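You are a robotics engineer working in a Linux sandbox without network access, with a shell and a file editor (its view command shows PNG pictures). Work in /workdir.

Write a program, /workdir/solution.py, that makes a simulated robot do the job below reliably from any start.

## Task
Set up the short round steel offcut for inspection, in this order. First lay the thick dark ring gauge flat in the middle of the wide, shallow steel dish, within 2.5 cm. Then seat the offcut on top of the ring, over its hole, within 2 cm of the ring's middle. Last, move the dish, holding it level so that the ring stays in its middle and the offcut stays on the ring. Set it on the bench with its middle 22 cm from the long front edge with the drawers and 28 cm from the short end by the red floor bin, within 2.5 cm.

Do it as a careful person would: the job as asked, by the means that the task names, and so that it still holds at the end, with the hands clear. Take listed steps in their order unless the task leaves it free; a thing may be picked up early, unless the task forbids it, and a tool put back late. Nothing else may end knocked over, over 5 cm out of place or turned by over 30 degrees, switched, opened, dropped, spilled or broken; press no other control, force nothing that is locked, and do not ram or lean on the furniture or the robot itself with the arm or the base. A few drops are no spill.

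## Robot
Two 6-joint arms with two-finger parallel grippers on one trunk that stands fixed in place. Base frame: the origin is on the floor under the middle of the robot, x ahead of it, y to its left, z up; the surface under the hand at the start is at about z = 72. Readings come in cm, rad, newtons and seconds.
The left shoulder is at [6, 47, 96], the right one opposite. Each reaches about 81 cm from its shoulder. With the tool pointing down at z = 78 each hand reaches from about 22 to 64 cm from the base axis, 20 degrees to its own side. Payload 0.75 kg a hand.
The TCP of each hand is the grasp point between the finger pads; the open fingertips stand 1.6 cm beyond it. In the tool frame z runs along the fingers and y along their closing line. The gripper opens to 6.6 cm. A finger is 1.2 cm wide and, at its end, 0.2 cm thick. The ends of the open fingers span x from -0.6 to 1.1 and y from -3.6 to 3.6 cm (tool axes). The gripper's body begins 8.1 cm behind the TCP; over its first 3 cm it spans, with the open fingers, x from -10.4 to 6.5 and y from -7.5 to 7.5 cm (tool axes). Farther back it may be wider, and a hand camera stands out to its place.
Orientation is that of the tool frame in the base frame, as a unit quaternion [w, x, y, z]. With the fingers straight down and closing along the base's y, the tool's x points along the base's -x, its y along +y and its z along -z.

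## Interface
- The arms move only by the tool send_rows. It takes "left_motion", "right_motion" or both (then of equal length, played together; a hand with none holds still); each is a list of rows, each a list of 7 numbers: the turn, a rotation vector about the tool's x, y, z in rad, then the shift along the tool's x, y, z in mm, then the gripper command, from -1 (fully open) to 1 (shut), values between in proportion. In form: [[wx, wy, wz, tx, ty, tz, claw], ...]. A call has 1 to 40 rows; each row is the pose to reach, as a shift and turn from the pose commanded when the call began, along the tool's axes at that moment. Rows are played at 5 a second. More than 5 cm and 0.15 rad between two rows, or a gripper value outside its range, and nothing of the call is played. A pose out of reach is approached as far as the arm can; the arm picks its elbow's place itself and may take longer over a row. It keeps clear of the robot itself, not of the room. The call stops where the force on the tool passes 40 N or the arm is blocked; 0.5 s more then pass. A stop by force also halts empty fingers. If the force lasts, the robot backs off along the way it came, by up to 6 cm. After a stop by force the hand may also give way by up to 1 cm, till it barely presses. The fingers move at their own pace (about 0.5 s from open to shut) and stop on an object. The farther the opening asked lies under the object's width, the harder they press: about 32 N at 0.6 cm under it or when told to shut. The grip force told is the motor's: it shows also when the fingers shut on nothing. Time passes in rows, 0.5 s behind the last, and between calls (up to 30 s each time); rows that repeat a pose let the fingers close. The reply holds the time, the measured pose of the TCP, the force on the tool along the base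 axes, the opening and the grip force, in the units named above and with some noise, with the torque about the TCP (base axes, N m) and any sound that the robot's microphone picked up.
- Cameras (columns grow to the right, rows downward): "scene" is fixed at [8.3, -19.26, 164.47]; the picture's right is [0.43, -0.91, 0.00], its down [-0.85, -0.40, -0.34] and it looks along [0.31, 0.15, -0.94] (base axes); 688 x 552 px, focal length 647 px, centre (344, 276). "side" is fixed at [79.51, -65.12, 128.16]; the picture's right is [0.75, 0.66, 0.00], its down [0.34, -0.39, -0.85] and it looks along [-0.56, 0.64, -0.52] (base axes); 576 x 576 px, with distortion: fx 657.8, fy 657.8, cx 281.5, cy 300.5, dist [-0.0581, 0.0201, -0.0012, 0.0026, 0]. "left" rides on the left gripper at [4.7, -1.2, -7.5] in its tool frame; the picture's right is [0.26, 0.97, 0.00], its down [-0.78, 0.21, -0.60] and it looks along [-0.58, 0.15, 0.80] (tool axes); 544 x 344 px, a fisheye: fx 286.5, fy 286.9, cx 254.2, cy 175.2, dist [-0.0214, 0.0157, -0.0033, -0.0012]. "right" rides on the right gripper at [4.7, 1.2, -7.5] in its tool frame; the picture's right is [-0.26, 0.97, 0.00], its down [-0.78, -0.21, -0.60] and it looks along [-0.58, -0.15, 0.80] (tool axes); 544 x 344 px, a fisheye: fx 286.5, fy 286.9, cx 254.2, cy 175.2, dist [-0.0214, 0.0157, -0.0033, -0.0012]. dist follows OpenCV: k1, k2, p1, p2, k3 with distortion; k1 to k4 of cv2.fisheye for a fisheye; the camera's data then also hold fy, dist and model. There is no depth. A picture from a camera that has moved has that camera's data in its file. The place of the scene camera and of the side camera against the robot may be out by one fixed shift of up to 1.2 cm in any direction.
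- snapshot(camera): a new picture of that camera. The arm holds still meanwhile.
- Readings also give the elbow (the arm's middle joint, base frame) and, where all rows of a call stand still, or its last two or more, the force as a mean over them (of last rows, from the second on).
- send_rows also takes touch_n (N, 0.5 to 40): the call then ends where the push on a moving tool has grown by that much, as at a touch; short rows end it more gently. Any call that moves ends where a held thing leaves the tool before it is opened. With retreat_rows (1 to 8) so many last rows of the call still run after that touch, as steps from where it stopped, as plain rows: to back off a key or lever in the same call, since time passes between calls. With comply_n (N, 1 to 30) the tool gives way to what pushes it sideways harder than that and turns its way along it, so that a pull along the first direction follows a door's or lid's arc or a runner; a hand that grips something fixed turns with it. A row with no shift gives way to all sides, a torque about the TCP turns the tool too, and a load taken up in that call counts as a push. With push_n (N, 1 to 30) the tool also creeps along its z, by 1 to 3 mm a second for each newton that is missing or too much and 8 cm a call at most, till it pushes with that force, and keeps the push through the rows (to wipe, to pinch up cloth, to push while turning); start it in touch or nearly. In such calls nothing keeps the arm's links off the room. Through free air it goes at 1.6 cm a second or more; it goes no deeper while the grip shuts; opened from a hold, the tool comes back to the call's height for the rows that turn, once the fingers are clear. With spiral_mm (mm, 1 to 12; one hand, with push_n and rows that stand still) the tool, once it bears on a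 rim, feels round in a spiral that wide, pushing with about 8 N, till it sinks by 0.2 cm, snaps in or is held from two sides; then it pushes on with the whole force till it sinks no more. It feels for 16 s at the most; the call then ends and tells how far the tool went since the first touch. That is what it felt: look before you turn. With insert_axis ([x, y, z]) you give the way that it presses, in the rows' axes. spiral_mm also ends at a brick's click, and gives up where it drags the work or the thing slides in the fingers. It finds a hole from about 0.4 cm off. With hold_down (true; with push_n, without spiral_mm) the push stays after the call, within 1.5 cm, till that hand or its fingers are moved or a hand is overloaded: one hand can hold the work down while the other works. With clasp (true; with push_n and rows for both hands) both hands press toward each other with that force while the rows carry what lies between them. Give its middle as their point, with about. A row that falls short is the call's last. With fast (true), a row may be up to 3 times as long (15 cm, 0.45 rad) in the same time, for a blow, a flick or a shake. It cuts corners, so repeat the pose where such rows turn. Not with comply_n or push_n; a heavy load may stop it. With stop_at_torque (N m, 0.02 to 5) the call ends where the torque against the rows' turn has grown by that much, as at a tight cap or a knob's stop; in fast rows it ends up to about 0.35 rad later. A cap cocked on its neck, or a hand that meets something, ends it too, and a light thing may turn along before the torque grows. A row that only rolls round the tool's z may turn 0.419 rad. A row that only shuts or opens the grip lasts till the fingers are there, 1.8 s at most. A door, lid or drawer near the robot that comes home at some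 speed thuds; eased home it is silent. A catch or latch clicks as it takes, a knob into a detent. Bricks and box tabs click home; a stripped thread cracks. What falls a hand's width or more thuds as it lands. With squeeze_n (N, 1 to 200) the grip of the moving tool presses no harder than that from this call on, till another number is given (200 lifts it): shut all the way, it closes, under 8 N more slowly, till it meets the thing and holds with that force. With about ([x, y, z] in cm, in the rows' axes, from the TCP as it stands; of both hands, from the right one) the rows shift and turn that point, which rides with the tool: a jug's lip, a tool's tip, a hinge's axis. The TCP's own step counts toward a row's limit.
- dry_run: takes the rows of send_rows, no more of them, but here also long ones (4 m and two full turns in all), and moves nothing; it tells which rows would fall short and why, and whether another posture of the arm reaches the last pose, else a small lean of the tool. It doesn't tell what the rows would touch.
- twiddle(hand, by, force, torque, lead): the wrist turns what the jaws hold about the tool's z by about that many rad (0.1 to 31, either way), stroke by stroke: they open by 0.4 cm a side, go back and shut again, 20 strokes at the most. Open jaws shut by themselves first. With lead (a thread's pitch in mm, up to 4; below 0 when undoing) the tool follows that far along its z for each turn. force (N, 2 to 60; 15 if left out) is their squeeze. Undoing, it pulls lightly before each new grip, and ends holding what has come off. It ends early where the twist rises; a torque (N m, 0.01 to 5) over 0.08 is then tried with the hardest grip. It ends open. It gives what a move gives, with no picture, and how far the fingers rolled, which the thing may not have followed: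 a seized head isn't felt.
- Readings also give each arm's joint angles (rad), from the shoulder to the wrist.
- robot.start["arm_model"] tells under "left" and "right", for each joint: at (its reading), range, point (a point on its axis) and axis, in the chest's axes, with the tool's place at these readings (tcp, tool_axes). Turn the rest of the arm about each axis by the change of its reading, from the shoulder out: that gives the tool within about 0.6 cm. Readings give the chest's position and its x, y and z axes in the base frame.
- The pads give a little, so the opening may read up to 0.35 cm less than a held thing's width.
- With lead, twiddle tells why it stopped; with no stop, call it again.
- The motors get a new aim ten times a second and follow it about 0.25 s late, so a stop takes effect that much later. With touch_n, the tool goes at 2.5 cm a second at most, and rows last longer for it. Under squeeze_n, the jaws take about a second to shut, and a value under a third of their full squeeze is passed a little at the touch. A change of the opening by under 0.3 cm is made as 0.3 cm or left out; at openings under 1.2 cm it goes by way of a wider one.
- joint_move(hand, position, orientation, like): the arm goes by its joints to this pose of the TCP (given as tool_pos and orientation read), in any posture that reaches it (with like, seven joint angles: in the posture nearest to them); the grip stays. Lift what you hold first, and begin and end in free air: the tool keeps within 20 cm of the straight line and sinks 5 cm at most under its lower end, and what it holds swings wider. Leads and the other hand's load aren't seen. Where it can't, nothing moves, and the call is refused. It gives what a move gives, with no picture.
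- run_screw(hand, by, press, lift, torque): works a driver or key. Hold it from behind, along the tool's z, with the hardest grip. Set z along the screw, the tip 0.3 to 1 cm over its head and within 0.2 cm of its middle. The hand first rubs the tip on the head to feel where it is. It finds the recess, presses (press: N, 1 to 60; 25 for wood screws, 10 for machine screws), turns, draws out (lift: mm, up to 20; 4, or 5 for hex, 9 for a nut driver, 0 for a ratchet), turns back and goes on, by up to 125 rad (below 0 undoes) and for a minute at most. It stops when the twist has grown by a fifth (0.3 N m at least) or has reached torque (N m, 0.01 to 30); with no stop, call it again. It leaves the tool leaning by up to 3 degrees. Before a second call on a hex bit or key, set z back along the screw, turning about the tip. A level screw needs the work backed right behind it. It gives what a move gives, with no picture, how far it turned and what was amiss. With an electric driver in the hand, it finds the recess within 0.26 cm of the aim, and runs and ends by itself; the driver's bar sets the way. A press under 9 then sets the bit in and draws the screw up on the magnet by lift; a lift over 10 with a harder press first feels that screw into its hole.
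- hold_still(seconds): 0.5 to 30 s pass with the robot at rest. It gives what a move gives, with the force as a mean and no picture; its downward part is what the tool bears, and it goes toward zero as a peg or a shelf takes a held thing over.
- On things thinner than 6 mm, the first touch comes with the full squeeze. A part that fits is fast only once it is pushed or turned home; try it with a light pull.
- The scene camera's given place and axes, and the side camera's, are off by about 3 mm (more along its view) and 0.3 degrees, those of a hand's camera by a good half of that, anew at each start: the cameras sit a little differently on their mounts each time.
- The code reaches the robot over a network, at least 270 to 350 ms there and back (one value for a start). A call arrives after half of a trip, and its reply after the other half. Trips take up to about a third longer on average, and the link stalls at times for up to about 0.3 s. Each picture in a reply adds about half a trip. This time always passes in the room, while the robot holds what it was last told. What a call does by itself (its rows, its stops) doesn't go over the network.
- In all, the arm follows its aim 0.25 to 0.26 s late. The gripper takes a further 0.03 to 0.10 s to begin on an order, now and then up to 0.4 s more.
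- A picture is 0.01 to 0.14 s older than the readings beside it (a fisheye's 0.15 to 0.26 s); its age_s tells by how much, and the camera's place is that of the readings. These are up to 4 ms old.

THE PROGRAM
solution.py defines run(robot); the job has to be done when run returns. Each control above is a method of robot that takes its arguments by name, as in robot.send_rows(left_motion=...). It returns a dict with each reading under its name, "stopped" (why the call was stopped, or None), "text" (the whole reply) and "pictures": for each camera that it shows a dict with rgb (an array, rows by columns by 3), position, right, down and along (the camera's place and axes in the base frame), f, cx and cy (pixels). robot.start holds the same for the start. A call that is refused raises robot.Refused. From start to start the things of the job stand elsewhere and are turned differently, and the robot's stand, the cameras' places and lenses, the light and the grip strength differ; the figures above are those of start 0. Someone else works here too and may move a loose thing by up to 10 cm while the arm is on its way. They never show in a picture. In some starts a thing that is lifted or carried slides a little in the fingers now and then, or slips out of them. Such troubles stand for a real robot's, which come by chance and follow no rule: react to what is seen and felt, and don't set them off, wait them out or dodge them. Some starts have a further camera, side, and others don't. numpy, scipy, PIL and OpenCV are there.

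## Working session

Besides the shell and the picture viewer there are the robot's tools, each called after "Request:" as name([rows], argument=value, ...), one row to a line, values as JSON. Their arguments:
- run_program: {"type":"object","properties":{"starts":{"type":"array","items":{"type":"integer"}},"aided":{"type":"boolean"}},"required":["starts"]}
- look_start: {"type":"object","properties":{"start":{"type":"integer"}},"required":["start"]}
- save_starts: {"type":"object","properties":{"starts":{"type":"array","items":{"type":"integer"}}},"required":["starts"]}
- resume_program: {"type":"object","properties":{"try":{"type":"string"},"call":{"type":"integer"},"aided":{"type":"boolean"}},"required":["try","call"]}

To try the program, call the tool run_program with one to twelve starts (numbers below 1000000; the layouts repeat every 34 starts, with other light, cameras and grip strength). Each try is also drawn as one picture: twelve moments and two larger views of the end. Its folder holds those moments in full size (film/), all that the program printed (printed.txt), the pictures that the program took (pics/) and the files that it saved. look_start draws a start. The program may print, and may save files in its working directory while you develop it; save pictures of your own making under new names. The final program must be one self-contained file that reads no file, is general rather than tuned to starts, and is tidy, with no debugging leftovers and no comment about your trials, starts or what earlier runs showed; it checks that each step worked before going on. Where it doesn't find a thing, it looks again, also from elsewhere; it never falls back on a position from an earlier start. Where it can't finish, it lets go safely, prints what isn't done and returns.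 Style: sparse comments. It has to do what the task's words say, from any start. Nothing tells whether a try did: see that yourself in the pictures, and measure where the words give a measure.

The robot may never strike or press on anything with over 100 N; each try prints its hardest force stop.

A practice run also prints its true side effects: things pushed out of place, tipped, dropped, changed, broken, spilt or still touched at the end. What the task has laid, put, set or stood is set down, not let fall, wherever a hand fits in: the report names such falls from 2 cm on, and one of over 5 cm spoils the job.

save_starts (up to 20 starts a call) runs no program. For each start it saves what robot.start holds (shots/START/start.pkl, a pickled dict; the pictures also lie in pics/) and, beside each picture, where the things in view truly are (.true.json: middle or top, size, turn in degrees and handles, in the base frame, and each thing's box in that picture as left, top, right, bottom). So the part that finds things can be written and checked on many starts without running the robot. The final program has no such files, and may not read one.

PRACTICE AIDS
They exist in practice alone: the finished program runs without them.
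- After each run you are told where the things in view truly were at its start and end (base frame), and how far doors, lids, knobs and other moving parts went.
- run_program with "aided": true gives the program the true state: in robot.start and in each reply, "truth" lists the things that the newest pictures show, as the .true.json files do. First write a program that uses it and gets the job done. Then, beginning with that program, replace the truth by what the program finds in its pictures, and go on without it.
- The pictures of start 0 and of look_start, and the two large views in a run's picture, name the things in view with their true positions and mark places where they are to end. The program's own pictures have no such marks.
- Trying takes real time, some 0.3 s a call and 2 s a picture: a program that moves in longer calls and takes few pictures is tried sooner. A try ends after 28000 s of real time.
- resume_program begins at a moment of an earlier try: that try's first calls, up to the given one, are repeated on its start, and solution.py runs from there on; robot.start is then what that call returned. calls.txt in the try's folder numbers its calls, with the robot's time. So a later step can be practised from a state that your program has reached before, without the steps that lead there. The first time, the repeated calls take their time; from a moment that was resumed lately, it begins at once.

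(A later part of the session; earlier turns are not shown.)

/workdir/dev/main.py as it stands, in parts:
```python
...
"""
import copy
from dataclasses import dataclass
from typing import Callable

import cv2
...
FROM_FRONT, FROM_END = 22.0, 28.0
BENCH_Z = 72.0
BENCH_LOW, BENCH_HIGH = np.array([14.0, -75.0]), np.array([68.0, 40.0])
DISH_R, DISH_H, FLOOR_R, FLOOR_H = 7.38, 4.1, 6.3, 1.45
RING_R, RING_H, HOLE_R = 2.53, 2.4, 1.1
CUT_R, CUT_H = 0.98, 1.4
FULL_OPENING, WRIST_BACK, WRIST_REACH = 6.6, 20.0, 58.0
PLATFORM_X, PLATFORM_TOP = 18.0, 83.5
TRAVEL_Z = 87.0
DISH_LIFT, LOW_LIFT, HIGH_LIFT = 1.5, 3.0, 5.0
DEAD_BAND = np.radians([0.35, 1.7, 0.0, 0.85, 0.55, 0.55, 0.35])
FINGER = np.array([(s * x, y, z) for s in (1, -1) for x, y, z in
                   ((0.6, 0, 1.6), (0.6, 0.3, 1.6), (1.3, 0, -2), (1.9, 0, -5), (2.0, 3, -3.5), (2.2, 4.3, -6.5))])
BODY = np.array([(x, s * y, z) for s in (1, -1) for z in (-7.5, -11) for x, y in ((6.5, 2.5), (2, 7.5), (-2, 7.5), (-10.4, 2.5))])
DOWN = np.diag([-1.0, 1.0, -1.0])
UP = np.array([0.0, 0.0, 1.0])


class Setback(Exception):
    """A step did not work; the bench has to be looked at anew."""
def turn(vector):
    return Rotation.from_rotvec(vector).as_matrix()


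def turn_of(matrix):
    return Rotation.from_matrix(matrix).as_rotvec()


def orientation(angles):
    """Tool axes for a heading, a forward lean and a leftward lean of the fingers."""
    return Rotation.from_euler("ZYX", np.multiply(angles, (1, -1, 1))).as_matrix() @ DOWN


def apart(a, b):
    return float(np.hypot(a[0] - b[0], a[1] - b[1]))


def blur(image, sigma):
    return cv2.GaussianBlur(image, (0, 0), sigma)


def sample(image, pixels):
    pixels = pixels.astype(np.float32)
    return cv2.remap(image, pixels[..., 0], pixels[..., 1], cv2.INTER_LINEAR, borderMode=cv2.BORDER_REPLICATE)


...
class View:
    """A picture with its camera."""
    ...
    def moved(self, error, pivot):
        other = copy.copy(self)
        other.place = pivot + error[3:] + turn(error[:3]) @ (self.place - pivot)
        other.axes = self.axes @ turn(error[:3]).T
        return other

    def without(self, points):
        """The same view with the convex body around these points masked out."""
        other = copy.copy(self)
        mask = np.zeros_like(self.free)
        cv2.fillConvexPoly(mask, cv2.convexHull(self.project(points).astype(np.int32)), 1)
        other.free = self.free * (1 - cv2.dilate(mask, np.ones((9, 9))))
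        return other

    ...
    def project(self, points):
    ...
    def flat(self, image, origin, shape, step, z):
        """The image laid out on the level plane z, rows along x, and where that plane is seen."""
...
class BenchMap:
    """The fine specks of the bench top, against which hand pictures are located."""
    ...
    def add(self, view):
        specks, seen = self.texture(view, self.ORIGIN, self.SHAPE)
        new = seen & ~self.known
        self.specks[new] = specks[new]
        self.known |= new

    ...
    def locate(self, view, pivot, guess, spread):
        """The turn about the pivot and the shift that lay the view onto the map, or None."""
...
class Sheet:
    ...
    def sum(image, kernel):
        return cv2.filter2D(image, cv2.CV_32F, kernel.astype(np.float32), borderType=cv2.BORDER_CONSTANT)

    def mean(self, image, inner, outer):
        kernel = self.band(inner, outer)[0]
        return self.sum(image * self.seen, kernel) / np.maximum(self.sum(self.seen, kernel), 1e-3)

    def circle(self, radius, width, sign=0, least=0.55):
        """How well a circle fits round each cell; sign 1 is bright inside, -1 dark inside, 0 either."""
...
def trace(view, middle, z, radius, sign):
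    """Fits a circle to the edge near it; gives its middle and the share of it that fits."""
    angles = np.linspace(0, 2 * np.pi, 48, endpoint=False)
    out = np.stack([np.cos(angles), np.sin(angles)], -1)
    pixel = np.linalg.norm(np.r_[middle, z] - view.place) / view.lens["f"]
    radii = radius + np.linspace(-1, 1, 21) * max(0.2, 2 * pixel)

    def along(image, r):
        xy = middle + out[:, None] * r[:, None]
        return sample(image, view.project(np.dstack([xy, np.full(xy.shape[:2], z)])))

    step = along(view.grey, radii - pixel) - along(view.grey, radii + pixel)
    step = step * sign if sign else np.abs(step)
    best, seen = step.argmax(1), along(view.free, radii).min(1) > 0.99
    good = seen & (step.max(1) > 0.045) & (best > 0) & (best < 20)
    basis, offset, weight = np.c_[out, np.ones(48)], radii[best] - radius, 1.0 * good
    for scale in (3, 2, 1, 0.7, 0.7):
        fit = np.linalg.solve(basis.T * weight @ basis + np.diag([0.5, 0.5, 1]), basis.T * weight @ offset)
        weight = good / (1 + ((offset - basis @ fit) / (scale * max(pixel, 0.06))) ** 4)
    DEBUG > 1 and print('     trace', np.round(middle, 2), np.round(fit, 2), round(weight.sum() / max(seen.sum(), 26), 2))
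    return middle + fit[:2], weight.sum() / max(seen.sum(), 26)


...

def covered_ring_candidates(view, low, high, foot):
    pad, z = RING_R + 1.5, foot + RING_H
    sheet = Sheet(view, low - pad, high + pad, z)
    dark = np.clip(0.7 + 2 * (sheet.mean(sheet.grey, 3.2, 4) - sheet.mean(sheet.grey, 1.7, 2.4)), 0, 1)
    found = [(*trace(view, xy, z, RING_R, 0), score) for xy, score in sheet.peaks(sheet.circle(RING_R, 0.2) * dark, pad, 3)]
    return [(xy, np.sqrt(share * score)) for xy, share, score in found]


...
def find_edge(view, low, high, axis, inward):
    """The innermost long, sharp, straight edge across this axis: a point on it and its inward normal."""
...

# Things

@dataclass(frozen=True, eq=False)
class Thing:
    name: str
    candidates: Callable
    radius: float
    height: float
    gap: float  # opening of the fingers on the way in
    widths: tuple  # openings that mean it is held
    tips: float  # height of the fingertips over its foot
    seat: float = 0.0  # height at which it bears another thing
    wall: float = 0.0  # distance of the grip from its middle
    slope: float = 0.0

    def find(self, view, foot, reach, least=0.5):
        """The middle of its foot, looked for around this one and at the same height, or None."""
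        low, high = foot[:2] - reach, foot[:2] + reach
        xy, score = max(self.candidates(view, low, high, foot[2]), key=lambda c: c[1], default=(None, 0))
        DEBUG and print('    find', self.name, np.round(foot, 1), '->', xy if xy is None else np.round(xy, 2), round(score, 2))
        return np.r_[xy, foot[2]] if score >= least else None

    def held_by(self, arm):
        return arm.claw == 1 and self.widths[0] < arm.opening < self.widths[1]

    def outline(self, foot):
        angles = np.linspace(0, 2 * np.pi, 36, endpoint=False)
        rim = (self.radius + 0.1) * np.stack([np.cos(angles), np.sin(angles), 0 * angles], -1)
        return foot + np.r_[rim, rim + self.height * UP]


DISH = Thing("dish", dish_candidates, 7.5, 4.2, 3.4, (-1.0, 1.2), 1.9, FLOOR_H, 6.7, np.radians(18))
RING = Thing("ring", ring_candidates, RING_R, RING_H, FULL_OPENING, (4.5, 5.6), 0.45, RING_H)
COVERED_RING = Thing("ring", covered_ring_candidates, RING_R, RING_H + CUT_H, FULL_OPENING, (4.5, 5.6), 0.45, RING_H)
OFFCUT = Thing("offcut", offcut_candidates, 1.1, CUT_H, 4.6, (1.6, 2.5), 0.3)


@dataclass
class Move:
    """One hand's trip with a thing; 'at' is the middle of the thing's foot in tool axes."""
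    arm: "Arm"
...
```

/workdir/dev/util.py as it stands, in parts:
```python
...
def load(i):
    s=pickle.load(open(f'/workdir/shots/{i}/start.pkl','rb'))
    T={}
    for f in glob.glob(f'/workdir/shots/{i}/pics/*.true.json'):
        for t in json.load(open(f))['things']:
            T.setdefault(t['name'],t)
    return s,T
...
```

```bash
cd /workdir/dev; cp main.py main_v1.py; python3 - <<'E'
s=open('main.py').read()
head=s[:s.index("# Things")]
head=head.replace("DISH_LIFT, LOW_LIFT, HIGH_LIFT = 1.5, 3.0, 5.0\n","DISH_LIFT, LOW_LIFT, HIGH_LIFT = 1.5, 3.0, 4.9\nSEAT_OFFSET = 0.75  # dead centre, the offcut tips into the hole's chamfer\n")
head=head.replace("covered_ring_candidates","bedded_ring_candidates")
rest='''# Things

@dataclass(frozen=True)
class Thing:
    name: str
    candidates: Callable
    radius: float
    height: float
    gap: float  # opening of the fingers on the way in
    widths: tuple  # openings that mean it is held
    tips: float  # height of the fingertips over its foot
    seat: float = 0.0  # height at which it bears another thing

    def find(self, view, foot, reach, least=0.5):
        """The middle of its foot, looked for around this one and at the same height, or None."""
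        low, high = foot[:2] - reach, foot[:2] + reach
        xy, score = max(self.candidates(view, low, high, foot[2]), key=lambda c: c[1], default=(None, 0))
        DEBUG and print('    find', self.name, np.round(foot, 1), '->', xy if xy is None else np.round(xy, 2), round(score, 2), '' if score >= least else 'NO')
        return np.r_[xy, foot[2]] if score >= least else None

    def held_by(self, arm):
        return arm.claw == 1 and self.widths[0] < arm.opening < self.widths[1]

    def outline(self, foot):
        rim = (self.radius + 0.1) * np.c_[circle(36), np.zeros(36)]
        return foot + np.r_[rim, rim + self.height * UP]


DISH = Thing("dish", dish_candidates, 7.5, 4.2, 3.4, (0.08, 1.2), 1.8, FLOOR_H)
RING = Thing("ring", ring_candidates, RING_R, RING_H, FULL_OPENING, (4.5, 5.6), 0.45, RING_H)
BEDDED_RING = replace(RING, candidates=bedded_ring_candidates)
OFFCUT = Thing("offcut", offcut_candidates, 1.1, CUT_H, 4.6, (1.6, 2.5), 0.3)


# Arms

class Arm:
    """One arm. Its places are those of the bench map: the readings set right by 'error'."""

    def __init__(self, robot, side, bench):
        self.robot, self.side, self.bench = robot, side, bench
        self.model = {k: np.array(v, float) for k, v in robot.start["arm_model"][side].items()}
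        self.chest = np.array(robot.start["chest position"], float)
        self.shoulder = self.chest + self.model["point"][1]
        self.error, self.located, self.sure = np.zeros(6), None, False
        self.slack, self.claw = np.zeros(7), -1.0
        self.read(robot.start)

    def read(self, reply):
        w, *xyz = reply[self.side + "_orientation"]
        self.read_axes = Rotation.from_quat([*xyz, w]).as_matrix()
        self.read_place = np.array(reply[self.side + "_tool_pos"], float)
        self.joints = np.array(reply[self.side + "_joint angles"], float)
        self.opening = reply[self.side + "_opening"]

    @property
    def axes(self):
        return turn(self.error[:3]) @ self.read_axes

    @property
    def angles(self):
        heading, lean, side = Rotation.from_matrix(self.axes @ DOWN).as_euler("ZYX")
        bearing = self.bearing(self.point())
        return np.array([bearing + (heading - bearing + np.pi) % (2 * np.pi) - np.pi, -lean, side])

    def point(self, at=TCP):
        return self.read_place + self.error[3:] + at @ self.axes.T

    def bearing(self, place):
        return np.arctan2(*(place[:2] - self.shoulder[:2])[::-1])

    def forward(self, joints):
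        R, t, axes, points = np.eye(3), self.chest, [], []
        for axis, point, angle in zip(self.model["axis"], self.model["point"], joints - self.model["at"]):
            axes.append(R @ axis)
            points.append(t + R @ point)
            R = R @ turn(axis * angle)
            t = points[-1] - R @ point
        tcp = t + R @ self.model["tcp"]
        jacobian = np.c_[np.cross(axes, tcp - np.array(points)), WRIST_BACK * np.array(axes)].T
        return tcp, R @ self.model["tool_axes"].T, jacobian

    def solve(self, place, axes, joints):
        for _ in range(4):
            tcp, R, J = self.forward(joints)
            miss = np.r_[place - tcp, WRIST_BACK * turn_of(axes @ R.T)]
            joints = joints + J.T @ np.linalg.solve(J @ J.T + 0.3 * np.eye(6), miss)
        return joints

    def strain(self, place, angles, at):
        """How awkward a pose is; infinite if out of reach or too near the robot's platform."""
        R = orientation(angles)
        tcp = place - R @ at
        wrist = tcp - self.error[3:] - WRIST_BACK * turn(-self.error[:3]) @ R[:, 2] - self.shoulder
        body = tcp - self.error[3:] + BODY @ R.T
        room = np.maximum(body[:, 0] - PLATFORM_X, body[:, 2] - PLATFORM_TOP - 3).min()
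        reach = np.linalg.norm(wrist)
        if reach > WRIST_REACH or np.hypot(*wrist[:2]) < 19 or room < 0.8:
            return np.inf
        return (0.05 * max(reach - 51, 25 - reach, 0) ** 2 + 0.3 * max(3.5 - room, 0) ** 2
                + 0.3 * abs(angles[0] - self.bearing(tcp)))

    def play(self, rows):
        try:
            reply = self.robot.send_rows(**{self.side + "_motion": np.array(rows, float).tolist()})
        except self.robot.Refused as refusal:
            raise Setback(f"the {self.side} arm refused a move: {refusal}") from refusal
        self.read(reply)
        if reply["stopped"]:
            self.slack[:] = 0
            raise Setback(f"the {self.side} arm {reply['stopped']}")

    def follow(self, path):
        """Goes through poses, commanding each joint beyond its dead band the way that it moves."""
        tcp, R, _ = self.forward(self.joints)
        offset, twist = tcp - self.read_place - self.error[3:], R @ self.axes.T
        first, lead = self.joints, self.slack.copy()
        origin, frame, _ = self.forward(first + lead)
        joints, held, rows = first, first.copy(), []
        for place, axes in path:
            joints = self.solve(place + offset, twist @ axes, joints)
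            moves = np.abs(joints - held) > 0.0015
            lead[moves] = (np.sign(joints - held) * DEAD_BAND / 2)[moves]
            held[moves] = joints[moves]
            tcp, R, _ = self.forward(held + lead)
            rows.append([*turn_of(frame.T @ R), *(10 * (tcp - origin) @ frame), self.claw])
        self.play(rows + rows[-1:] * 2)
        DEBUG and _LOG.append(('follow', (self.side, len(path), first, held.copy(), self.slack.copy(), lead.copy(), self.joints), None))
        stuck = np.abs(self.joints - first) < 0.003
        self.slack = np.where(stuck, np.clip(held + lead - self.joints, -DEAD_BAND / 2, DEAD_BAND / 2), lead)

    def go(self, place, angles=None, at=TCP, pace=2.6, within=0.5, tries=2):
        """Takes the tool's point 'at' straight to a place, by so many cm a row."""
        place = np.array(place, float)
        angles = self.angles if angles is None else np.array(angles, float)
        for _ in range(6):
            start, begin = self.point(at), self.angles
            way, swing = np.linalg.norm(place - start), np.linalg.norm(angles - begin)
            if not tries or (way < within and swing < 0.02 + 0.04 * within):
                return
            count = int(max((way + swing * np.linalg.norm(at)) / pace, swing / min(0.085, 0.06 * pace))) + 1
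            path = []
            for share in np.arange(1, min(count, 36) + 1) / count:
                axes = orientation(begin + share * (angles - begin))
                path.append((start + share * (place - start) - axes @ at, axes))
            self.follow(path)
            tries -= count <= 36
            DEBUG and print('  go', self.side, np.round(place, 1), np.round(np.degrees(angles)), 'miss', np.round(self.point(at) - place, 2), np.round(np.degrees(self.angles - angles), 1))

    def fingers(self, opening):
        self.claw = 1 - 2 * opening / FULL_OPENING
        self.play([[0, 0, 0, 0, 0, 0, self.claw]] * 3)

    def back_off(self, z, pace=2.6):
        """Draws back along the fingers till the hand is that high."""
        along = self.axes[:, 2]
        if self.point()[2] < z - 1:
            self.go(self.point() + along * (z - self.point()[2]) / along[2], pace=pace, tries=1)

    def travel(self, place, angles, at=TCP):
        """Goes to a pose by way of a safe height."""
        tcp = np.array(place) - orientation(angles) @ at
        if apart(tcp, self.point()) > 3 or abs(angles[0] - self.angles[0]) > 0.3:
            self.back_off(TRAVEL_Z)
            self.go([*tcp[:2], max(tcp[2], TRAVEL_Z)], angles, tries=1)
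        self.go(place, angles, at, within=1.2)

    def park(self):
        place = self.shoulder + (30, np.sign(self.shoulder[1]) * 14, 0)
        if np.linalg.norm(self.point() - place) > 5:
            self.travel(place, (self.bearing(place), 0, 0))

    def inspect(self, place):
        """A picture of this place on the bench from above, or None if the hand can't get there."""
        at = np.array([-4.2, 0.0, 17.0])
        poses = [(self.bearing(place) + swing, lean, 0) for swing in np.radians(range(-90, 91, 30)) for lean in (-0.2, 0, 0.2, 0.4)]
        costs = [self.strain(place, angles, at) + 5 * (angles[1] + 0.2) ** 2 for angles in poses]
        if np.isinf(min(costs)):
            return None
        self.travel(place, poses[np.argmin(costs)], at)
        return self.look()

    def look(self):
        """A picture from the hand, set right by the bench map; it also corrects the hand's pose."""
        view = View(self.robot.snapshot(camera=self.side)["pictures"][self.side])
        for sign in (1, -1):
            finger = (FINGER + (0, self.opening / 2, 0)) * (1, sign, 1)
            view = view.without(self.read_place + finger @ self.read_axes.T)
        near, far = np.repeat([0.015, 0.3], 3), np.repeat([0.05, 1.0], 3)
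        close = self.located is not None and np.abs(self.joints - self.located).max() < 0.5
        for spread in (near, far)[0 if close else 1:]:
            error = self.bench.locate(view, self.read_place, self.error, spread)
            self.sure = error is not None
            if self.sure:
                self.error, self.located = error, self.joints
                break
        view = view.moved(self.error, self.read_place)
        DEBUG and HOOK(self, view)
        return view


class Balance:
    """Follows how the dish turns in the pinch, by where the hand's camera sees the ring in it."""

    PIVOT = np.array([0.0, 0.0, 1.3])

    def __init__(self, arm, view, at, ring_top):
        disc = np.mgrid[-3.2:3.2:0.2, -3.2:3.2:0.2, :1].reshape(3, -1).T
        points = ring_top + disc[np.linalg.norm(disc, axis=1) < 3.2]
        pattern = self.detail(view, points[None])[0]
        self.arm, self.at, self.pattern = arm, at, pattern[pattern != 0]
        self.points = (points[pattern != 0] - arm.point(self.PIVOT)) @ arm.axes

    @staticmethod
    def detail(view, points):
        return sample(view.free * np.tanh((blur(view.grey, 1.0) - blur(view.grey, 4.0)) / 0.1), view.project(points))

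    def measure(self):
        """The droop and the dish's foot in tool axes; None if the ring isn't recognised."""
        view = self.arm.look()
        spins = np.moveaxis(np.radians(np.mgrid[-20:21, :1, -15:16]), 0, -1)[:, 0]
        points = self.points @ turn(spins.reshape(-1, 3)).transpose(0, 2, 1)
        seen = self.detail(view, self.arm.point(self.PIVOT + points))
        fit = seen @ self.pattern / (np.linalg.norm(seen, axis=1) * np.linalg.norm(self.pattern) + 1e-6)
        spin = spins.reshape(-1, 3)[fit.argmax()]
        DEBUG and print('    droop', np.degrees(spin).round(), round(float(fit.max()), 2), len(self.pattern), self.arm.opening)
        return (spin[0], self.PIVOT + turn(spin) @ (self.at - self.PIVOT)) if fit.max() > 0.35 else None


# The job

@dataclass
class Move:
    """One hand's trip with a thing; 'at' is the middle of the thing's foot in tool axes."""
    arm: Arm
    thing: Thing
    source: np.ndarray
    target: np.ndarray
    at: np.ndarray
    take: tuple
    put: tuple
    cost: float


class Job:
    def __init__(self, robot):
        self.robot, self.bench = robot, BenchMap()
        self.arms = [Arm(robot, side, self.bench) for side in ("left", "right")]
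        self.goal, self.places, self.clutter = None, {}, None

    def overview(self):
        for arm in self.arms:
            arm.park()
        scene = View(self.robot.snapshot(camera="scene")["pictures"]["scene"])
        self.bench.add(scene)
        return scene

    def measure_edge(self, poses, *where):
        """A bench edge on which two pictures of the left hand agree."""
        arm, edges = self.arms[0], []
        for place, heading in poses:
            arm.travel(place, (heading, 0, 0))
            view = arm.look()
            if not arm.sure:
                continue
            self.bench.add(view)
            edge = find_edge(view, *where)
            if edge is None:
                continue
            for other in edges:
                if abs((edge[0] - other[0]) @ edge[1]) < 0.7:
                    return np.mean([edge, other], axis=0)
            edges.append(edge)
        raise Setback("an edge of the bench can't be made out")

    def find_goal(self):
        self.overview()
        end = self.measure_edge((((34, 8, 94), -0.2), ((38, 16, 92), 1.2), ((42, 20, 90), 1.4), ((36, 18, 94), -0.2)),
                                (28.0, 22.0), (56.0, 56.0), 1, -1)
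        front = self.measure_edge((((42, 14, 89), -3.0), ((45, 18, 90), -2.9), ((42, 10, 88), -3.2), ((46, 22, 88), -2.6)),
                                  (8.0, -4.0), (34.0, 28.0), 0, 1)
        goal = np.linalg.solve([front[1], end[1]], [front[0] @ front[1] + FROM_FRONT, end[0] @ end[1] + FROM_END])
        DEBUG and print(" goal", goal)
        self.goal = np.r_[goal, BENCH_Z]

    def spot(self, view, middle, reach):
        """Notes what the view shows of the things not found yet."""
        places = self.places

        def seek(thing, holder=None, within=0.0, least=0.5):
            if thing.name in places:
                return
            if holder is None:
                foot = thing.find(view, middle, reach, least)
            elif holder.name in places:
                seat = places[holder.name] + holder.seat * UP
                foot = thing.find(view, seat, within, least)
                foot = foot if foot is not None and apart(foot, seat) < within else None
            else:
                return
            if foot is not None:
                places[thing.name] = foot

        seek(DISH, least=0.4)
        seek(BEDDED_RING, DISH, FLOOR_R - RING_R + 0.5)
        seek(RING)
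        seek(OFFCUT, RING, RING_R, 0.35)
        seek(OFFCUT, DISH, FLOOR_R - 0.5, 0.45)
        seek(OFFCUT)

    def survey(self):
        """Finds the three things, with the hands' cameras where the scene camera doesn't show them."""
        scene = self.overview()
        last, self.places = self.places, {}
        self.spot(scene, np.r_[(BENCH_LOW + BENCH_HIGH) / 2, BENCH_Z], (BENCH_HIGH - BENCH_LOW) / 2)
        aims = [place[:2] for name, place in last.items() if name not in self.places]
        aims += [(x, y) for y in (-18, -34, -50, -64, -2, 14, 28) for x in (34, 52)]
        for aim in aims:
            if len(self.places) == 3:
                break
            aim = np.r_[aim, BENCH_Z]
            arm, other = sorted(self.arms, key=lambda arm: apart(arm.shoulder, aim))
            other.park()
            view = arm.inspect(aim)
            if view is not None:
                if arm.sure:
                    self.bench.add(view)
                self.spot(view, aim, 13)
        for thing in (DISH, RING, OFFCUT):
            if thing.name not in self.places:
                raise Setback(f"the {thing.name} can't be found")
            scene = scene.without(thing.outline(self.places[thing.name]))
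        step = 0.4
        plain, seen = scene.flat(scene.plain, BENCH_LOW, tuple(((BENCH_HIGH - BENCH_LOW + (8, 0)) / step).astype(int)), step, BENCH_Z + 1)
        busy = cv2.morphologyEx((seen & (plain < 0.5)).astype(np.uint8), cv2.MORPH_OPEN, np.ones((4, 4)))
        self.clutter = BENCH_LOW + step * np.argwhere(busy)
        DEBUG and print(' survey', {t: np.round(p, 1).tolist() for t, p in self.places.items()})

    def obstacles(self, thing):
        """The ground plan of all that might be in the way of this thing."""
        mine, points = self.places[thing.name], [self.clutter]
        for other in (DISH, RING, OFFCUT):
            foot = self.places[other.name]
            on_it = apart(foot, mine) < thing.radius and foot[2] >= mine[2]
            if not on_it and foot[2] + other.height > mine[2] + 0.5:
                points.append(other.outline(foot)[:, :2])
        return cKDTree(np.concatenate(points))

    @staticmethod
    def crowding(obstacles, thing, a, b):
        return max(thing.radius + 1.5 - obstacles.query(np.linspace(a[:2], b[:2], 20))[0].min(), 0)

    @staticmethod
    def plan(arm, thing, source, target, obstacles):
        """The easiest way for this arm to take a thing from one place to another; its cost may be infinite."""
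        if thing is DISH:
            grips = [((0, side * WALL_SLOPE), side * WALL_R, side * MOST_DROOP) for side in (1, -1)]
        else:
            grips = [((lean, 0), 0, 0) for lean in np.radians(range(-30, 21, 5))]
        moves = []
        for (lean, side), wall, droop in grips:
            depth = thing.tips + 0.5 + 0.3 * abs(np.sin(lean))
            at = (0, 0, 1.1) + (0, wall, -depth) @ orientation((0, lean, side))
            fingers = np.array([(0, s * (thing.gap / 2 + out), z) for s in (1, -1) for out, z in ((0.3, 1.6), (2, -2))]) - at
            options = []
            for foot in (source, target):
                headings = arm.bearing(foot) + np.radians(range(-120, 121, 15))
                costs = np.max([[arm.strain(foot, (h, lean, side + d), at) for h in headings] for d in {0, droop}], axis=0)
                room = obstacles.query([(foot + fingers @ orientation((h, lean, side)).T)[:, :2] for h in headings])[0]
                crowded = foot is source or foot[2] == BENCH_Z
                options.append((headings, costs + crowded * (np.maximum(2.5 - room, 0) ** 2).sum(1)))
            (takes, take_costs), (puts, put_costs) = options
            cost = take_costs[:, None] + put_costs + (0.5 if wall else 0.1) * np.abs(takes[:, None] - puts) + 12 * lean ** 2
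            i, j = np.unravel_index(cost.argmin(), cost.shape)
            moves.append(Move(arm, thing, source, target, at, (takes[i], lean, side), (puts[j], lean, side), cost[i, j]))
        return min(moves, key=lambda move: move.cost)

    def route(self, thing, target):
        """The first move toward the target: straight there, or to a free place for the other hand."""
        source, obstacles = self.places[thing.name], self.obstacles(thing)

        def easiest(a, b):
            move = min((self.plan(arm, thing, a, b, obstacles) for arm in self.arms), key=lambda move: move.cost)
            move.cost += 0.5 * self.crowding(obstacles, thing, a, b) if thing is DISH else 0
            return move

        best = easiest(source, target)
        least = best.cost
        for x in self.goal[0] + np.array([-8, -2, 4]):
            for y in (-16, -10, -4, 2):
                stop = np.array([max(x, PLATFORM_X + 13), y, BENCH_Z])
                detour = 4 + 5 * self.crowding(obstacles, thing, stop, stop) + 0.02 * (apart(source, stop) + apart(stop, target))
                if detour < least and apart(source, stop) > 5:
                    first = easiest(source, stop)
                    total = detour + first.cost + easiest(stop, target).cost
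                    if total < least:
                        best, least = first, total
        if np.isinf(least):
            raise Setback(f"the {thing.name} or its place is out of reach")
        DEBUG and print('route', best.arm.side, thing.name, np.round(best.source), np.round(best.target), np.round(np.degrees([best.take, best.put])).astype(int).tolist(), round(least, 1))
        return best

    def pick(self, move):
        arm, thing = move.arm, move.thing
        clear = thing.height - thing.tips + 1.0

        def approach(back):
            arm.go(move.source, move.take, move.at + (0, 0, back), pace=1.2, within=0.15)

        def sight(needed):
            foot = thing.find(arm.look(), move.source, 3, 0.35)
            if foot is not None:
                move.source = foot
            elif needed:
                raise Setback(f"the {thing.name} is not where it was")
            return (move.source - arm.point(move.at)) @ arm.axes

        for other in self.arms:
            if other is not arm:
                other.park()
        arm.claw = 1 - 2 * thing.gap / FULL_OPENING
        arm.travel(move.source, move.take, move.at + (0, 0, clear + 7))
        miss = sight(True)
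        for _ in range(3):
            if np.hypot(*miss[:2]) > 0.5 or miss[2] > clear + 1:
                approach(clear)
                if np.hypot(*sight(True)[:2]) > 0.5:
                    approach(clear)
            approach(0)
            miss = sight(False)
            DEBUG and print('  off', np.round(miss, 2))
            if np.abs(miss).max() < 0.3:
                break
        if np.abs(miss).max() > 0.6:
            raise Setback(f"the fingers don't get around the {thing.name}")
        move.at = move.at + miss * (1, 0, 1)
        arm.fingers(0)
        DEBUG and print("  gripped", thing.name, arm.opening)
        if not thing.held_by(arm):
            raise Setback(f"the fingers missed the {thing.name}")

    @staticmethod
    def check_hold(move):
        """Makes sure of the grip and notes how the thing lies in it; gives the picture."""
        arm, thing = move.arm, move.thing
        if not thing.held_by(arm):
            raise Setback(f"the {thing.name} slipped out")
        view = arm.look()
        foot = thing.find(view, arm.point(move.at), 1.2, 0.3)
        if foot is not None:
            DEBUG and print('  slid', np.round((foot - arm.point()) @ arm.axes - move.at, 2), arm.opening)
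            move.at = (foot - arm.point()) @ arm.axes
        return view

    def convey(self, move, place, angles):
        """Takes the ring or the offcut over a place, low, but clear of the dish's rim."""
        arm, start = move.arm, move.arm.point(move.at)
        path = np.linspace(start[:2], place[:2], 41)
        near = np.flatnonzero(np.linalg.norm(path - self.places["dish"][:2], axis=1) < DISH.radius + move.thing.radius + 4)
        if not len(near):
            legs = [(start, LOW_LIFT), (place, LOW_LIFT)]
        else:
            legs = [(start, LOW_LIFT), (path[near[0]], LOW_LIFT)] if near[0] else []
            legs += [(path[near[0]], HIGH_LIFT), (place, HIGH_LIFT)]
        for k, (xy, lift) in enumerate(legs):
            share = apart(xy, start) / max(apart(place, start), 1e-6)
            arm.go([*xy[:2], BENCH_Z + lift], arm.angles + share * (angles - arm.angles), move.at, pace=1.2 if k else 0.5, within=0.3)
            if k == 0:
                self.check_hold(move)

    def aim(self, move, holder):
        """Hovers with the held thing right over its place, on the holder as it stands now; gives that place."""
        arm, target = move.arm, move.target
        seat, offset = target, (move.thing is OFFCUT and holder is not None) * SEAT_OFFSET * orientation(move.put)[:, 1]
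        for attempt in range(6):
            view = self.check_hold(move).without(move.thing.outline(arm.point(move.at)))
            if holder is not None:
                foot = holder.find(view, seat - holder.seat * UP, 3, 0.4)
                if foot is None:
                    raise Setback(f"the {holder.name} is not where it was")
                seat = foot + holder.seat * UP
                target = seat + offset
            miss = arm.point(move.at) - target
            if np.hypot(*miss[:2]) < 0.2 + 0.1 * attempt and miss[2] < 1.5:
                return target
            if np.hypot(*miss[:2]) > 1.2:
                arm.go(target + miss[2] * UP, move.put, move.at, pace=0.8, within=0.3)
            arm.go(target + 0.9 * UP, move.put, move.at, pace=0.8, within=0.15)
        raise Setback(f"the {move.thing.name} doesn't get to its place")

    def carry(self, move):
        """Takes the dish over its place, just clear of the bench, leaning the hand to keep it level."""
        arm, view = move.arm, self.check_hold(move)
        start = arm.point(move.at)
        balance = Balance(arm, view, move.at, start + self.places["ring"] - self.places["dish"] + RING_H * UP)
        lift = LOW_LIFT if self.crowding(self.obstacles(DISH), DISH, start, move.target) > 2 else DISH_LIFT
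        sign = np.sign(move.take[2])
        lean = sign * MOST_DROOP / 3
        for share in np.linspace(0, 1, int(apart(start, move.target) / 12) + 2):
            place = start + share * (move.target - start) + lift * UP
            heading = move.take[0] + share * (move.put[0] - move.take[0])
            for _ in range(3):
                arm.go(place, (heading, 0, move.take[2] + lean), move.at, pace=0.9 if apart(place, arm.point(move.at)) > 3 else 0.35, within=0.35)
                found = balance.measure()
                if found is None or not DISH.held_by(arm):
                    raise Setback("the dish has shifted in the fingers")
                droop, move.at = found
                lean, before = sign * np.clip(sign * droop, 0, MOST_DROOP), lean
                if abs(lean - before) < 0.04 and np.linalg.norm(arm.point(move.at) - place) < 0.7:
                    break

    def put(self, move, target):
        """Lowers the held thing till it stands."""
        arm = move.arm
        try:
            arm.go(target - 0.4 * UP, None, move.at, pace=0.35, tries=1)
        except Setback:
            if arm.point(move.at)[2] > target[2] + 1.5:
                raise
        DEBUG and arm.look()
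        self.places[move.thing.name] = arm.point(move.at)

    def put_back(self, move):
        """Sets the held thing down where it came from, or else right below."""
        if move.thing is not DISH:
            with suppress(Setback):
                self.convey(move, move.source, move.take)
                return self.put(move, move.source)
        with suppress(Setback):
            if move.thing.held_by(move.arm):
                self.put(move, np.r_[move.arm.point(move.at)[:2], BENCH_Z])

    def transfer(self, move, holder):
        arm, thing = move.arm, move.thing
        try:
            self.pick(move)
            if thing is DISH:
                self.carry(move)
                self.put(move, move.target)
            else:
                self.convey(move, move.target, move.put)
                self.put(move, self.aim(move, holder))
        except Setback:
            if thing.held_by(arm):
                self.put_back(move)
            raise
        finally:
            if arm.claw == 1:
                arm.fingers(thing.gap)
            arm.back_off(BENCH_Z + 9, pace=1.0)
            DEBUG and arm.look()

    def open_steps(self):
        """For each step not done: what to move, where to, onto what, and its words."""
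        dish, ring, offcut = (self.places.get(name) for name in ("dish", "ring", "offcut"))

        def near(a, b, limit):
            return a is not None and b is not None and apart(a, b) < limit

        steps = []
        if not near(ring, dish, 1.8):
            steps.append((BEDDED_RING if near(ring, dish, FLOOR_R) else RING, DISH, "lay the ring in the middle of the dish"))
        if not near(offcut, ring, 1.5):
            steps.append((OFFCUT, BEDDED_RING, "seat the offcut on the ring"))
        if not near(dish, self.goal, 1.6):
            steps.append((DISH, None, "move the dish to its place"))
        return steps

    def advance(self):
        """Looks at the bench and makes the next move; False if none is left."""
        if self.goal is None:
            self.find_goal()
        self.survey()
        for thing, holder, _ in self.open_steps():
            target = self.goal if holder is None else self.places[holder.name] + holder.seat * UP
            move = self.route(thing, target)
            self.transfer(move, holder if move.target is target else None)
            return True
        return False


def run(robot):
    job = Job(robot)
    for _ in range(ROUNDS):
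        try:
            if not job.advance():
                break
        except Setback as setback:
            print(f"Looking again: {setback}.")
            if DEBUG and 'be found' in str(setback): return
    for arm in job.arms:
        with suppress(Setback):
            arm.park()
    left = [words for _, _, words in job.open_steps()]
    print("Not done: " + "; ".join(left) + "." if left else "Done.")


DEBUG = 0
'''
head=head.replace("import copy\nfrom dataclasses import dataclass\n","import copy\nfrom contextlib import suppress\nfrom dataclasses import dataclass, replace\n")
head=head.replace("UP = np.array([0.0, 0.0, 1.0])\n","UP, TCP = np.array([0.0, 0.0, 1.0]), np.zeros(3)\nROUNDS = 12\n")
head=head.replace("RING_R, RING_H, HOLE_R","WALL_R, WALL_SLOPE, MOST_DROOP = 6.68, np.radians(18), np.radians(12)\nRING_R, RING_H, HOLE_R",1)
head=head.replace('''def blur(image''','''def circle(count):
    angles = np.linspace(0, 2 * np.pi, count, endpoint=False)
    return np.stack([np.cos(angles), np.sin(angles)], -1)


def blur(image''')
head=head.replace('''    angles = np.linspace(0, 2 * np.pi, 48, endpoint=False)
    out = np.stack([np.cos(angles), np.sin(angles)], -1)
''','''    out = circle(48)
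''')
open('main.py','w').write(head+rest)
E
cat > tail.py <<'E'


import pickle as _pk, traceback as _tb
_LOG = []
_run = run
class _Rec:
    def __init__(s, r):
        s.r = r; s.start = r.start if 'arm_model' in r.start else {**_pk.load(open('/workdir/shots/7/start.pkl', 'rb')), **r.start}
        s.Refused = r.Refused; s.n = 0; s.T = {}; s.tilt = 0; s.bench = None; s.note(s.start)
    def note(s, o):
        T = {t['name'].split()[-1]: (t['centre'], t.get('tilt')) for t in o.get('truth', []) if t['name'].split()[-1] in ('gauge', 'dish', 'offcut')}
        for t in o.get('truth', []):
            if 'bench' in t['name']: s.bench = t.get('top') or t.get('centre')
        new = {k: v for k, v in T.items() if s.T.get(k) != v}
        s.T.update(T)
        if 'dish' in T: s.tilt = max(s.tilt, T['dish'][1])
        return new
    def __getattr__(s, name):
        def call(**kw):
            o = getattr(s.r, name)(**kw); s.n += 1
            _LOG.append((name, kw, o))
            if name == 'send_rows':
                ex = [l for l in o['text'].split('\n') if not l.startswith(('left_', 'right_', 'chest', 'clock', 'stops so far')) and 'joints allow' not in l]
                if ex or o['stopped']: print('  !! call', s.n, o['stopped'], ex)
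            if name == 'snapshot': print('  [%d %s]' % (s.n, kw['camera']), s.note(o) or '')
            return o
        return call
def HOOK(arm, view):
    _LOG.append(('look', dict(side=arm.side, error=arm.error.copy(), place=arm.read_place, axes=arm.read_axes, opening=arm.opening, sure=arm.sure), None))
DEBUG = 1
def run(robot):
    import sys, io
    out = sys.stdout; sys.stdout = open('dbg.txt', 'w')
    _LOG.append(('start', {}, robot.start)); R = _Rec(robot)
    try: globals().get('experiment', _run)(R)
    except Exception: _tb.print_exc(file=sys.stdout); _tb.print_exc(limit=-1, file=out)
    try:
        T = R.T; d = lambda a, b: round(apart(a, b), 1)
        print('RESULT ring', d(T['gauge'][0], T['dish'][0]), 'offcut', d(T['gauge'][0], T['offcut'][0]), 'tilt', T['offcut'][1], 'goal', d(T['dish'][0], (R.bench[0] - 13, R.bench[1] + 72)), 'most dish tilt', R.tilt)
    except Exception as e: print('no result', repr(e))
    sys.stdout.close(); sys.stdout = out
    _pk.dump(_LOG, open('log.pkl', 'wb'))
    for l in open('dbg.txt'):
        if not l.startswith((' ', 'plan')): print(l.rstrip()[:160])
E
cat main.py tail.py > ../solution.py; python3 -c "
import main as M,numpy as np,pickle
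from util import load
s,T=load(7)
print([ (k,v) for k,v in T.items() if 'bench' in k])
for side in ('left','right'):
    v=M.View(s['pictures'][side]); w,*q=s[side+'_orientation']; R=M.Rotation.from_quat([*q,w]).as_matrix(); p=np.array(s[side+'_tool_pos'])
    for sg in (1,-1): v=v.without(p+((M.FINGER+(0,0.15,0))*(1,sg,1))@R.T)
    disc=np.mgrid[-3.2:3.2:0.2,-3.2:3.2:0.2,:1].reshape(3,-1).T; disc=disc[np.linalg.norm(disc,axis=1)<3.2]
    for sg in (1,-1):
        O=M.orientation((0,0,sg*M.WALL_SLOPE)); P=(0,0,1.1)+((0,sg*6.68,-2.3+3.85)+disc)@O
        px=v.project(p+P@R.T); print(side,sg,px.mean(0).round(),M.sample(v.free,px[None]).mean())
"
```

```text
[('steel bench top', {'name': 'steel bench top', 'top': [49.0, -60.0, 72.0], 'size': [66.0, 196.0], 'yaw': -180.0})]
left 1 [402. 170.] 0.6350427
left -1 [85. 96.] 0.82606596
right 1 [422.  97.] 0.82647485
right -1 [105. 170.] 0.6320342
```

Request:
run_program(starts=[0,13,14], aided=true)

```text
start 0: the program ran to its end; ended at 517 s after 226 calls; force stops 0; side effects: none; picture: runs/013_start0/film.png
truly, at the start (base frame, cm): thread ring gauge middle [51.6, 4.3, 73.2], turned -104.0 degrees; steel parts dish middle [37.8, -34.8, 74.1], turned -86.0 degrees; steel offcut middle [46.4, -5.9, 72.7], turned 91.0 degrees; steel bench top top [54.0, -60.0, 72.0], turned -180.0 degrees; outfeed switch middle [66.6, -34.0, 79.7], turned to 0.0 degrees (shut 0.0, open 60.0); infeed switch middle [66.6, -27.0, 79.7], turned to 0.0 degrees (shut 0.0, open 60.0); green start button middle [66.6, -41.0, 79.1], slid to -0.0 (shut 0.0, open 0.4); black stop button middle [66.6, -47.5, 79.1], slid to -0.0 (shut 0.0, open 0.4); bolt middle [61.5, -2.0, 72.9], turned 180.0 degrees; blue reset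 button middle [66.6, -54.0, 79.1], slid to -0.0 (shut 0.0, open 0.4); work lamp switch middle [76.5, -34.0, 79.7], turned to 60.0 degrees (shut 0.0, open 60.0); coolant pump switch middle [76.5, -27.0, 79.7], turned to 60.0 degrees (shut 0.0, open 60.0); white jog dies button middle [76.5, -41.0, 79.1], slid to -0.0 (shut 0.0, open 0.4); grey jog pusher button middle [76.5, -47.5, 79.1], slid to -0.0 (shut 0.0, open 0.4); bronze drive nut middle [70.0, -2.0, 74.0], turned -160.0 degrees; bronze drive nut middle [71.0, 7.0, 74.0], turned -140.0 degrees
truly, at the end (base frame, cm): thread ring gauge middle [41.9, 13.4, 74.6], turned -159.0 degrees; steel parts dish middle [41.5, 14.2, 74.1], turned -85.0 degrees; steel offcut middle [41.9, 13.4, 76.5], turned 89.0 degrees; oil can middle [76.0, 31.0, 81.3], turned -172.0 degrees; bronze drive nut middle [71.0, 7.0, 74.0], turned -140.0 degrees; open tin of grease middle [80.0, 16.5, 73.5], turned 180.0 degrees; bolt middle [61.5, -2.0, 72.9], turned 180.0 degrees; green start button middle [66.6, -41.0, 79.1], slid to -0.0 (shut 0.0, open 0.4); bronze drive nut middle [70.0, -2.0, 74.0], turned -160.0 degrees; outfeed switch middle [66.6, -34.0, 79.7], turned to 0.0 degrees (shut 0.0, open 60.0)
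truly, parts that move: outfeed switch turns from 0 (shut) to 60 (open) degrees: 0 at the start, 0 to 0 on the way, 0 at the end; infeed switch turns from 0 (shut) to 60 (open) degrees: 0 at the start, 0 to 0 on the way, 0 at the end; green start button slides from 0 (shut) to 4 (open) mm: -0 at the start, -0 to -0 on the way, -0 at the end; black stop button slides from 0 (shut) to 4 (open) mm: -0 at the start, -0 to -0 on the way, -0 at the end; blue reset button slides from 0 (shut) to 4 (open) mm: -0 at the start, -0 to -0 on the way, -0 at the end; work lamp switch turns from 0 (shut) to 60 (open) degrees: 60 at the start, 60 to 60 on the way, 60 at the end; coolant pump switch turns from 0 (shut) to 60 (open) degrees: 60 at the start, 60 to 60 on the way, 60 at the end; white jog dies button slides from 0 (shut) to 4 (open) mm: -0 at the start, -0 to -0 on the way, -0 at the end
route left ring [51.  3. 72.] [33. -4. 72.] [[-44, 20, 0], [-62, 20, 0]] 7.5
Looking again: the left arm stopped in row 6 (left hand): the held thing left the tool; the commanded pose is now the measured one.
route left ring [51.  4. 72.] [33. -4. 72.] [[-44, 20, 0], [-62, 20, 0]] 7.5
route right ring [33. -4. 72.] [ 37. -36.  73.] [[58, 0, 0], [20, 0, 0]] 0.1
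route right offcut [46. -7. 72.] [ 38. -36.  76.] [[30, 15, 0], [19, 15, 0]] 1.2
route right dish [ 37. -36.  72.] [41. 11. 72.] [[-25, 0, 18], [-31, 0, 18]] 1.7
route left offcut [42. 10. 76.] [42. 12. 76.] [[-46, 0, 0], [-44, 0, 0]] 0.0
Looking again: the offcut is not where it was.
route left offcut [42. 11. 76.] [42. 12. 76.] [[-46, 0, 0], [-44, 0, 0]] 0.0
Looking again: the offcut is not where it was.
route left offcut [42. 11. 76.] [42. 12. 76.] [[-46, 0, 0], [-44, 0, 0]] 0.0
Looking again: the offcut is not where it was.
Looking again: the offcut can't be found.
RESULT ring 0.9 offcut 0.0 tilt 55 goal 2.3 most dish tilt 8

start 13: the program ran to its end; ended at 281 s after 140 calls; force stops 0; side effects: none; picture: runs/013_start13/film.png
truly, at the start (base frame, cm): thread ring gauge middle [48.8, -4.2, 73.2], turned -50.0 degrees; steel parts dish middle [57.8, -31.6, 74.1], turned 16.0 degrees; steel offcut middle [51.8, 2.4, 72.7], turned 132.0 degrees; steel bench top top [59.0, -60.0, 72.0], turned 180.0 degrees; outfeed switch middle [71.6, -34.0, 79.7], turned to 0.0 degrees (shut 0.0, open 60.0); infeed switch middle [71.6, -27.0, 79.7], turned to 0.0 degrees (shut 0.0, open 60.0); left bench drawer middle [42.5, -10.0, 60.3], slid to 0.0 (shut 0.0, open 38.0); green start button middle [71.6, -41.0, 79.1], slid to -0.0 (shut 0.0, open 0.4)
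truly, at the end (base frame, cm): thread ring gauge middle [46.6, 12.7, 74.6], turned -82.0 degrees; steel parts dish middle [46.2, 12.5, 74.1], turned 16.0 degrees; steel offcut middle [46.6, 13.3, 76.5], turned 83.0 degrees; steel bench top top [59.0, -60.0, 72.0], turned 180.0 degrees; red emergency stop middle [73.0, -61.3, 80.9], slid to 0.0 (shut 0.0, open 0.6); blue reset button middle [71.6, -54.0, 79.1], slid to -0.0 (shut 0.0, open 0.4); black stop button middle [71.6, -47.5, 79.1], slid to -0.0 (shut 0.0, open 0.4)
truly, parts that move: outfeed switch turns from 0 (shut) to 60 (open) degrees: 0 at the start, 0 to 0 on the way, 0 at the end; infeed switch turns from 0 (shut) to 60 (open) degrees: 0 at the start, 0 to 0 on the way, 0 at the end; left bench drawer slides from 0 (shut) to 380 (open) mm: 0 at the start, 0 to 0 on the way, 0 at the end; green start button slides from 0 (shut) to 4 (open) mm: -0 at the start, -0 to -0 on the way, -0 at the end; blue reset button slides from 0 (shut) to 4 (open) mm: -0 at the start, -0 to -0 on the way, -0 at the end; black stop button slides from 0 (shut) to 4 (open) mm: -0 at the start, -0 to -0 on the way, -0 at the end; coolant pump switch turns from 0 (shut) to 60 (open) degrees: 60 at the start, 60 to 60 on the way, 60 at the end; work lamp switch turns from 0 (shut) to 60 (open) degrees: 60 at the start, 60 to 60 on the way, 60 at the end
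route right ring [50. -3. 72.] [ 59. -30.  73.] [[45, 20, 0], [18, 20, 0]] 2.2
route left offcut [53.  3. 72.] [39. -4. 72.] [[-43, 20, 0], [-57, 20, 0]] 8.7
route right offcut [39. -4. 72.] [ 59. -30.  76.] [[52, 10, 0], [18, 10, 0]] 0.5
route right dish [ 59. -30.  72.] [47. 13. 72.] [[-27, 0, 18], [-35, 0, 18]] 5.8
Done.
RESULT ring 0.4 offcut 0.6 tilt 0 goal 0.5 most dish tilt 5

start 14: the program ran to its end; ended at 311 s after 154 calls; force stops 0; side effects: none; picture: runs/013_start14/film.png
truly, at the start (base frame, cm): thread ring gauge middle [28.9, -9.6, 73.2], turned -55.0 degrees; steel parts dish middle [33.5, -35.0, 74.1], turned 86.0 degrees; steel offcut middle [23.4, 0.0, 72.7], turned 105.0 degrees; bolt middle [45.0, -2.0, 72.9], turned 180.0 degrees; left bench drawer middle [37.5, -10.0, 60.3], slid to 0.0 (shut 0.0, open 38.0); outfeed switch middle [66.6, -34.0, 79.7], turned to 0.0 degrees (shut 0.0, open 60.0); infeed switch middle [66.6, -27.0, 79.7], turned to 0.0 degrees (shut 0.0, open 60.0); green start button middle [66.6, -41.0, 79.1], slid to -0.0 (shut 0.0, open 0.4); black stop button middle [66.6, -47.5, 79.1], slid to -0.0 (shut 0.0, open 0.4); blue reset button middle [66.6, -54.0, 79.1], slid to -0.0 (shut 0.0, open 0.4)
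truly, at the end (base frame, cm): thread ring gauge middle [41.3, 11.6, 74.6], turned -109.0 degrees; steel parts dish middle [41.3, 11.8, 74.1], turned 69.0 degrees; steel offcut middle [41.5, 12.0, 76.5], turned 114.0 degrees; black stop button middle [66.6, -47.5, 79.1], slid to -0.0 (shut 0.0, open 0.4); green start button middle [66.6, -41.0, 79.1], slid to -0.0 (shut 0.0, open 0.4); outfeed switch middle [66.6, -34.0, 79.7], turned to 0.0 degrees (shut 0.0, open 60.0); yellow zero button middle [76.5, -54.0, 79.1], slid to -0.0 (shut 0.0, open 0.4)
truly, parts that move: left bench drawer slides from 0 (shut) to 380 (open) mm: 0 at the start, 0 to 0 on the way, 0 at the end; outfeed switch turns from 0 (shut) to 60 (open) degrees: 0 at the start, 0 to 0 on the way, 0 at the end; infeed switch turns from 0 (shut) to 60 (open) degrees: 0 at the start, 0 to 0 on the way, 0 at the end; green start button slides from 0 (shut) to 4 (open) mm: -0 at the start, -0 to -0 on the way, -0 at the end; black stop button slides from 0 (shut) to 4 (open) mm: -0 at the start, -0 to -0 on the way, -0 at the end; blue reset button slides from 0 (shut) to 4 (open) mm: -0 at the start, -0 to -0 on the way, -0 at the end; yellow zero button slides from 0 (shut) to 4 (open) mm: -0 at the start, -0 to -0 on the way, -0 at the end; coolant pump switch turns from 0 (shut) to 60 (open) degrees: 60 at the start, 60 to 60 on the way, 60 at the end
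route right ring [ 30. -10.  72.] [ 35. -36.  73.] [[57, 0, 0], [21, 0, 0]] 0.1
route right offcut [24. -1. 72.] [ 34. -36.  76.] [[-7, -20, 0], [22, -20, 0]] 2.7
route right dish [ 35. -36.  72.] [42. 11. 72.] [[-9, 0, 18], [-32, 0, 18]] 5.3
Looking again: the fingers don't get around the dish.
route right dish [ 35. -36.  72.] [42. 11. 72.] [[-9, 0, 18], [-32, 0, 18]] 5.2
route left dish [41. 13. 72.] [42. 11. 72.] [[-59, 0, 18], [-60, 0, 18]] 0.1
Done.
RESULT ring 0.2 offcut 0.4 tilt 0 goal 0.4 most dish tilt 5
```

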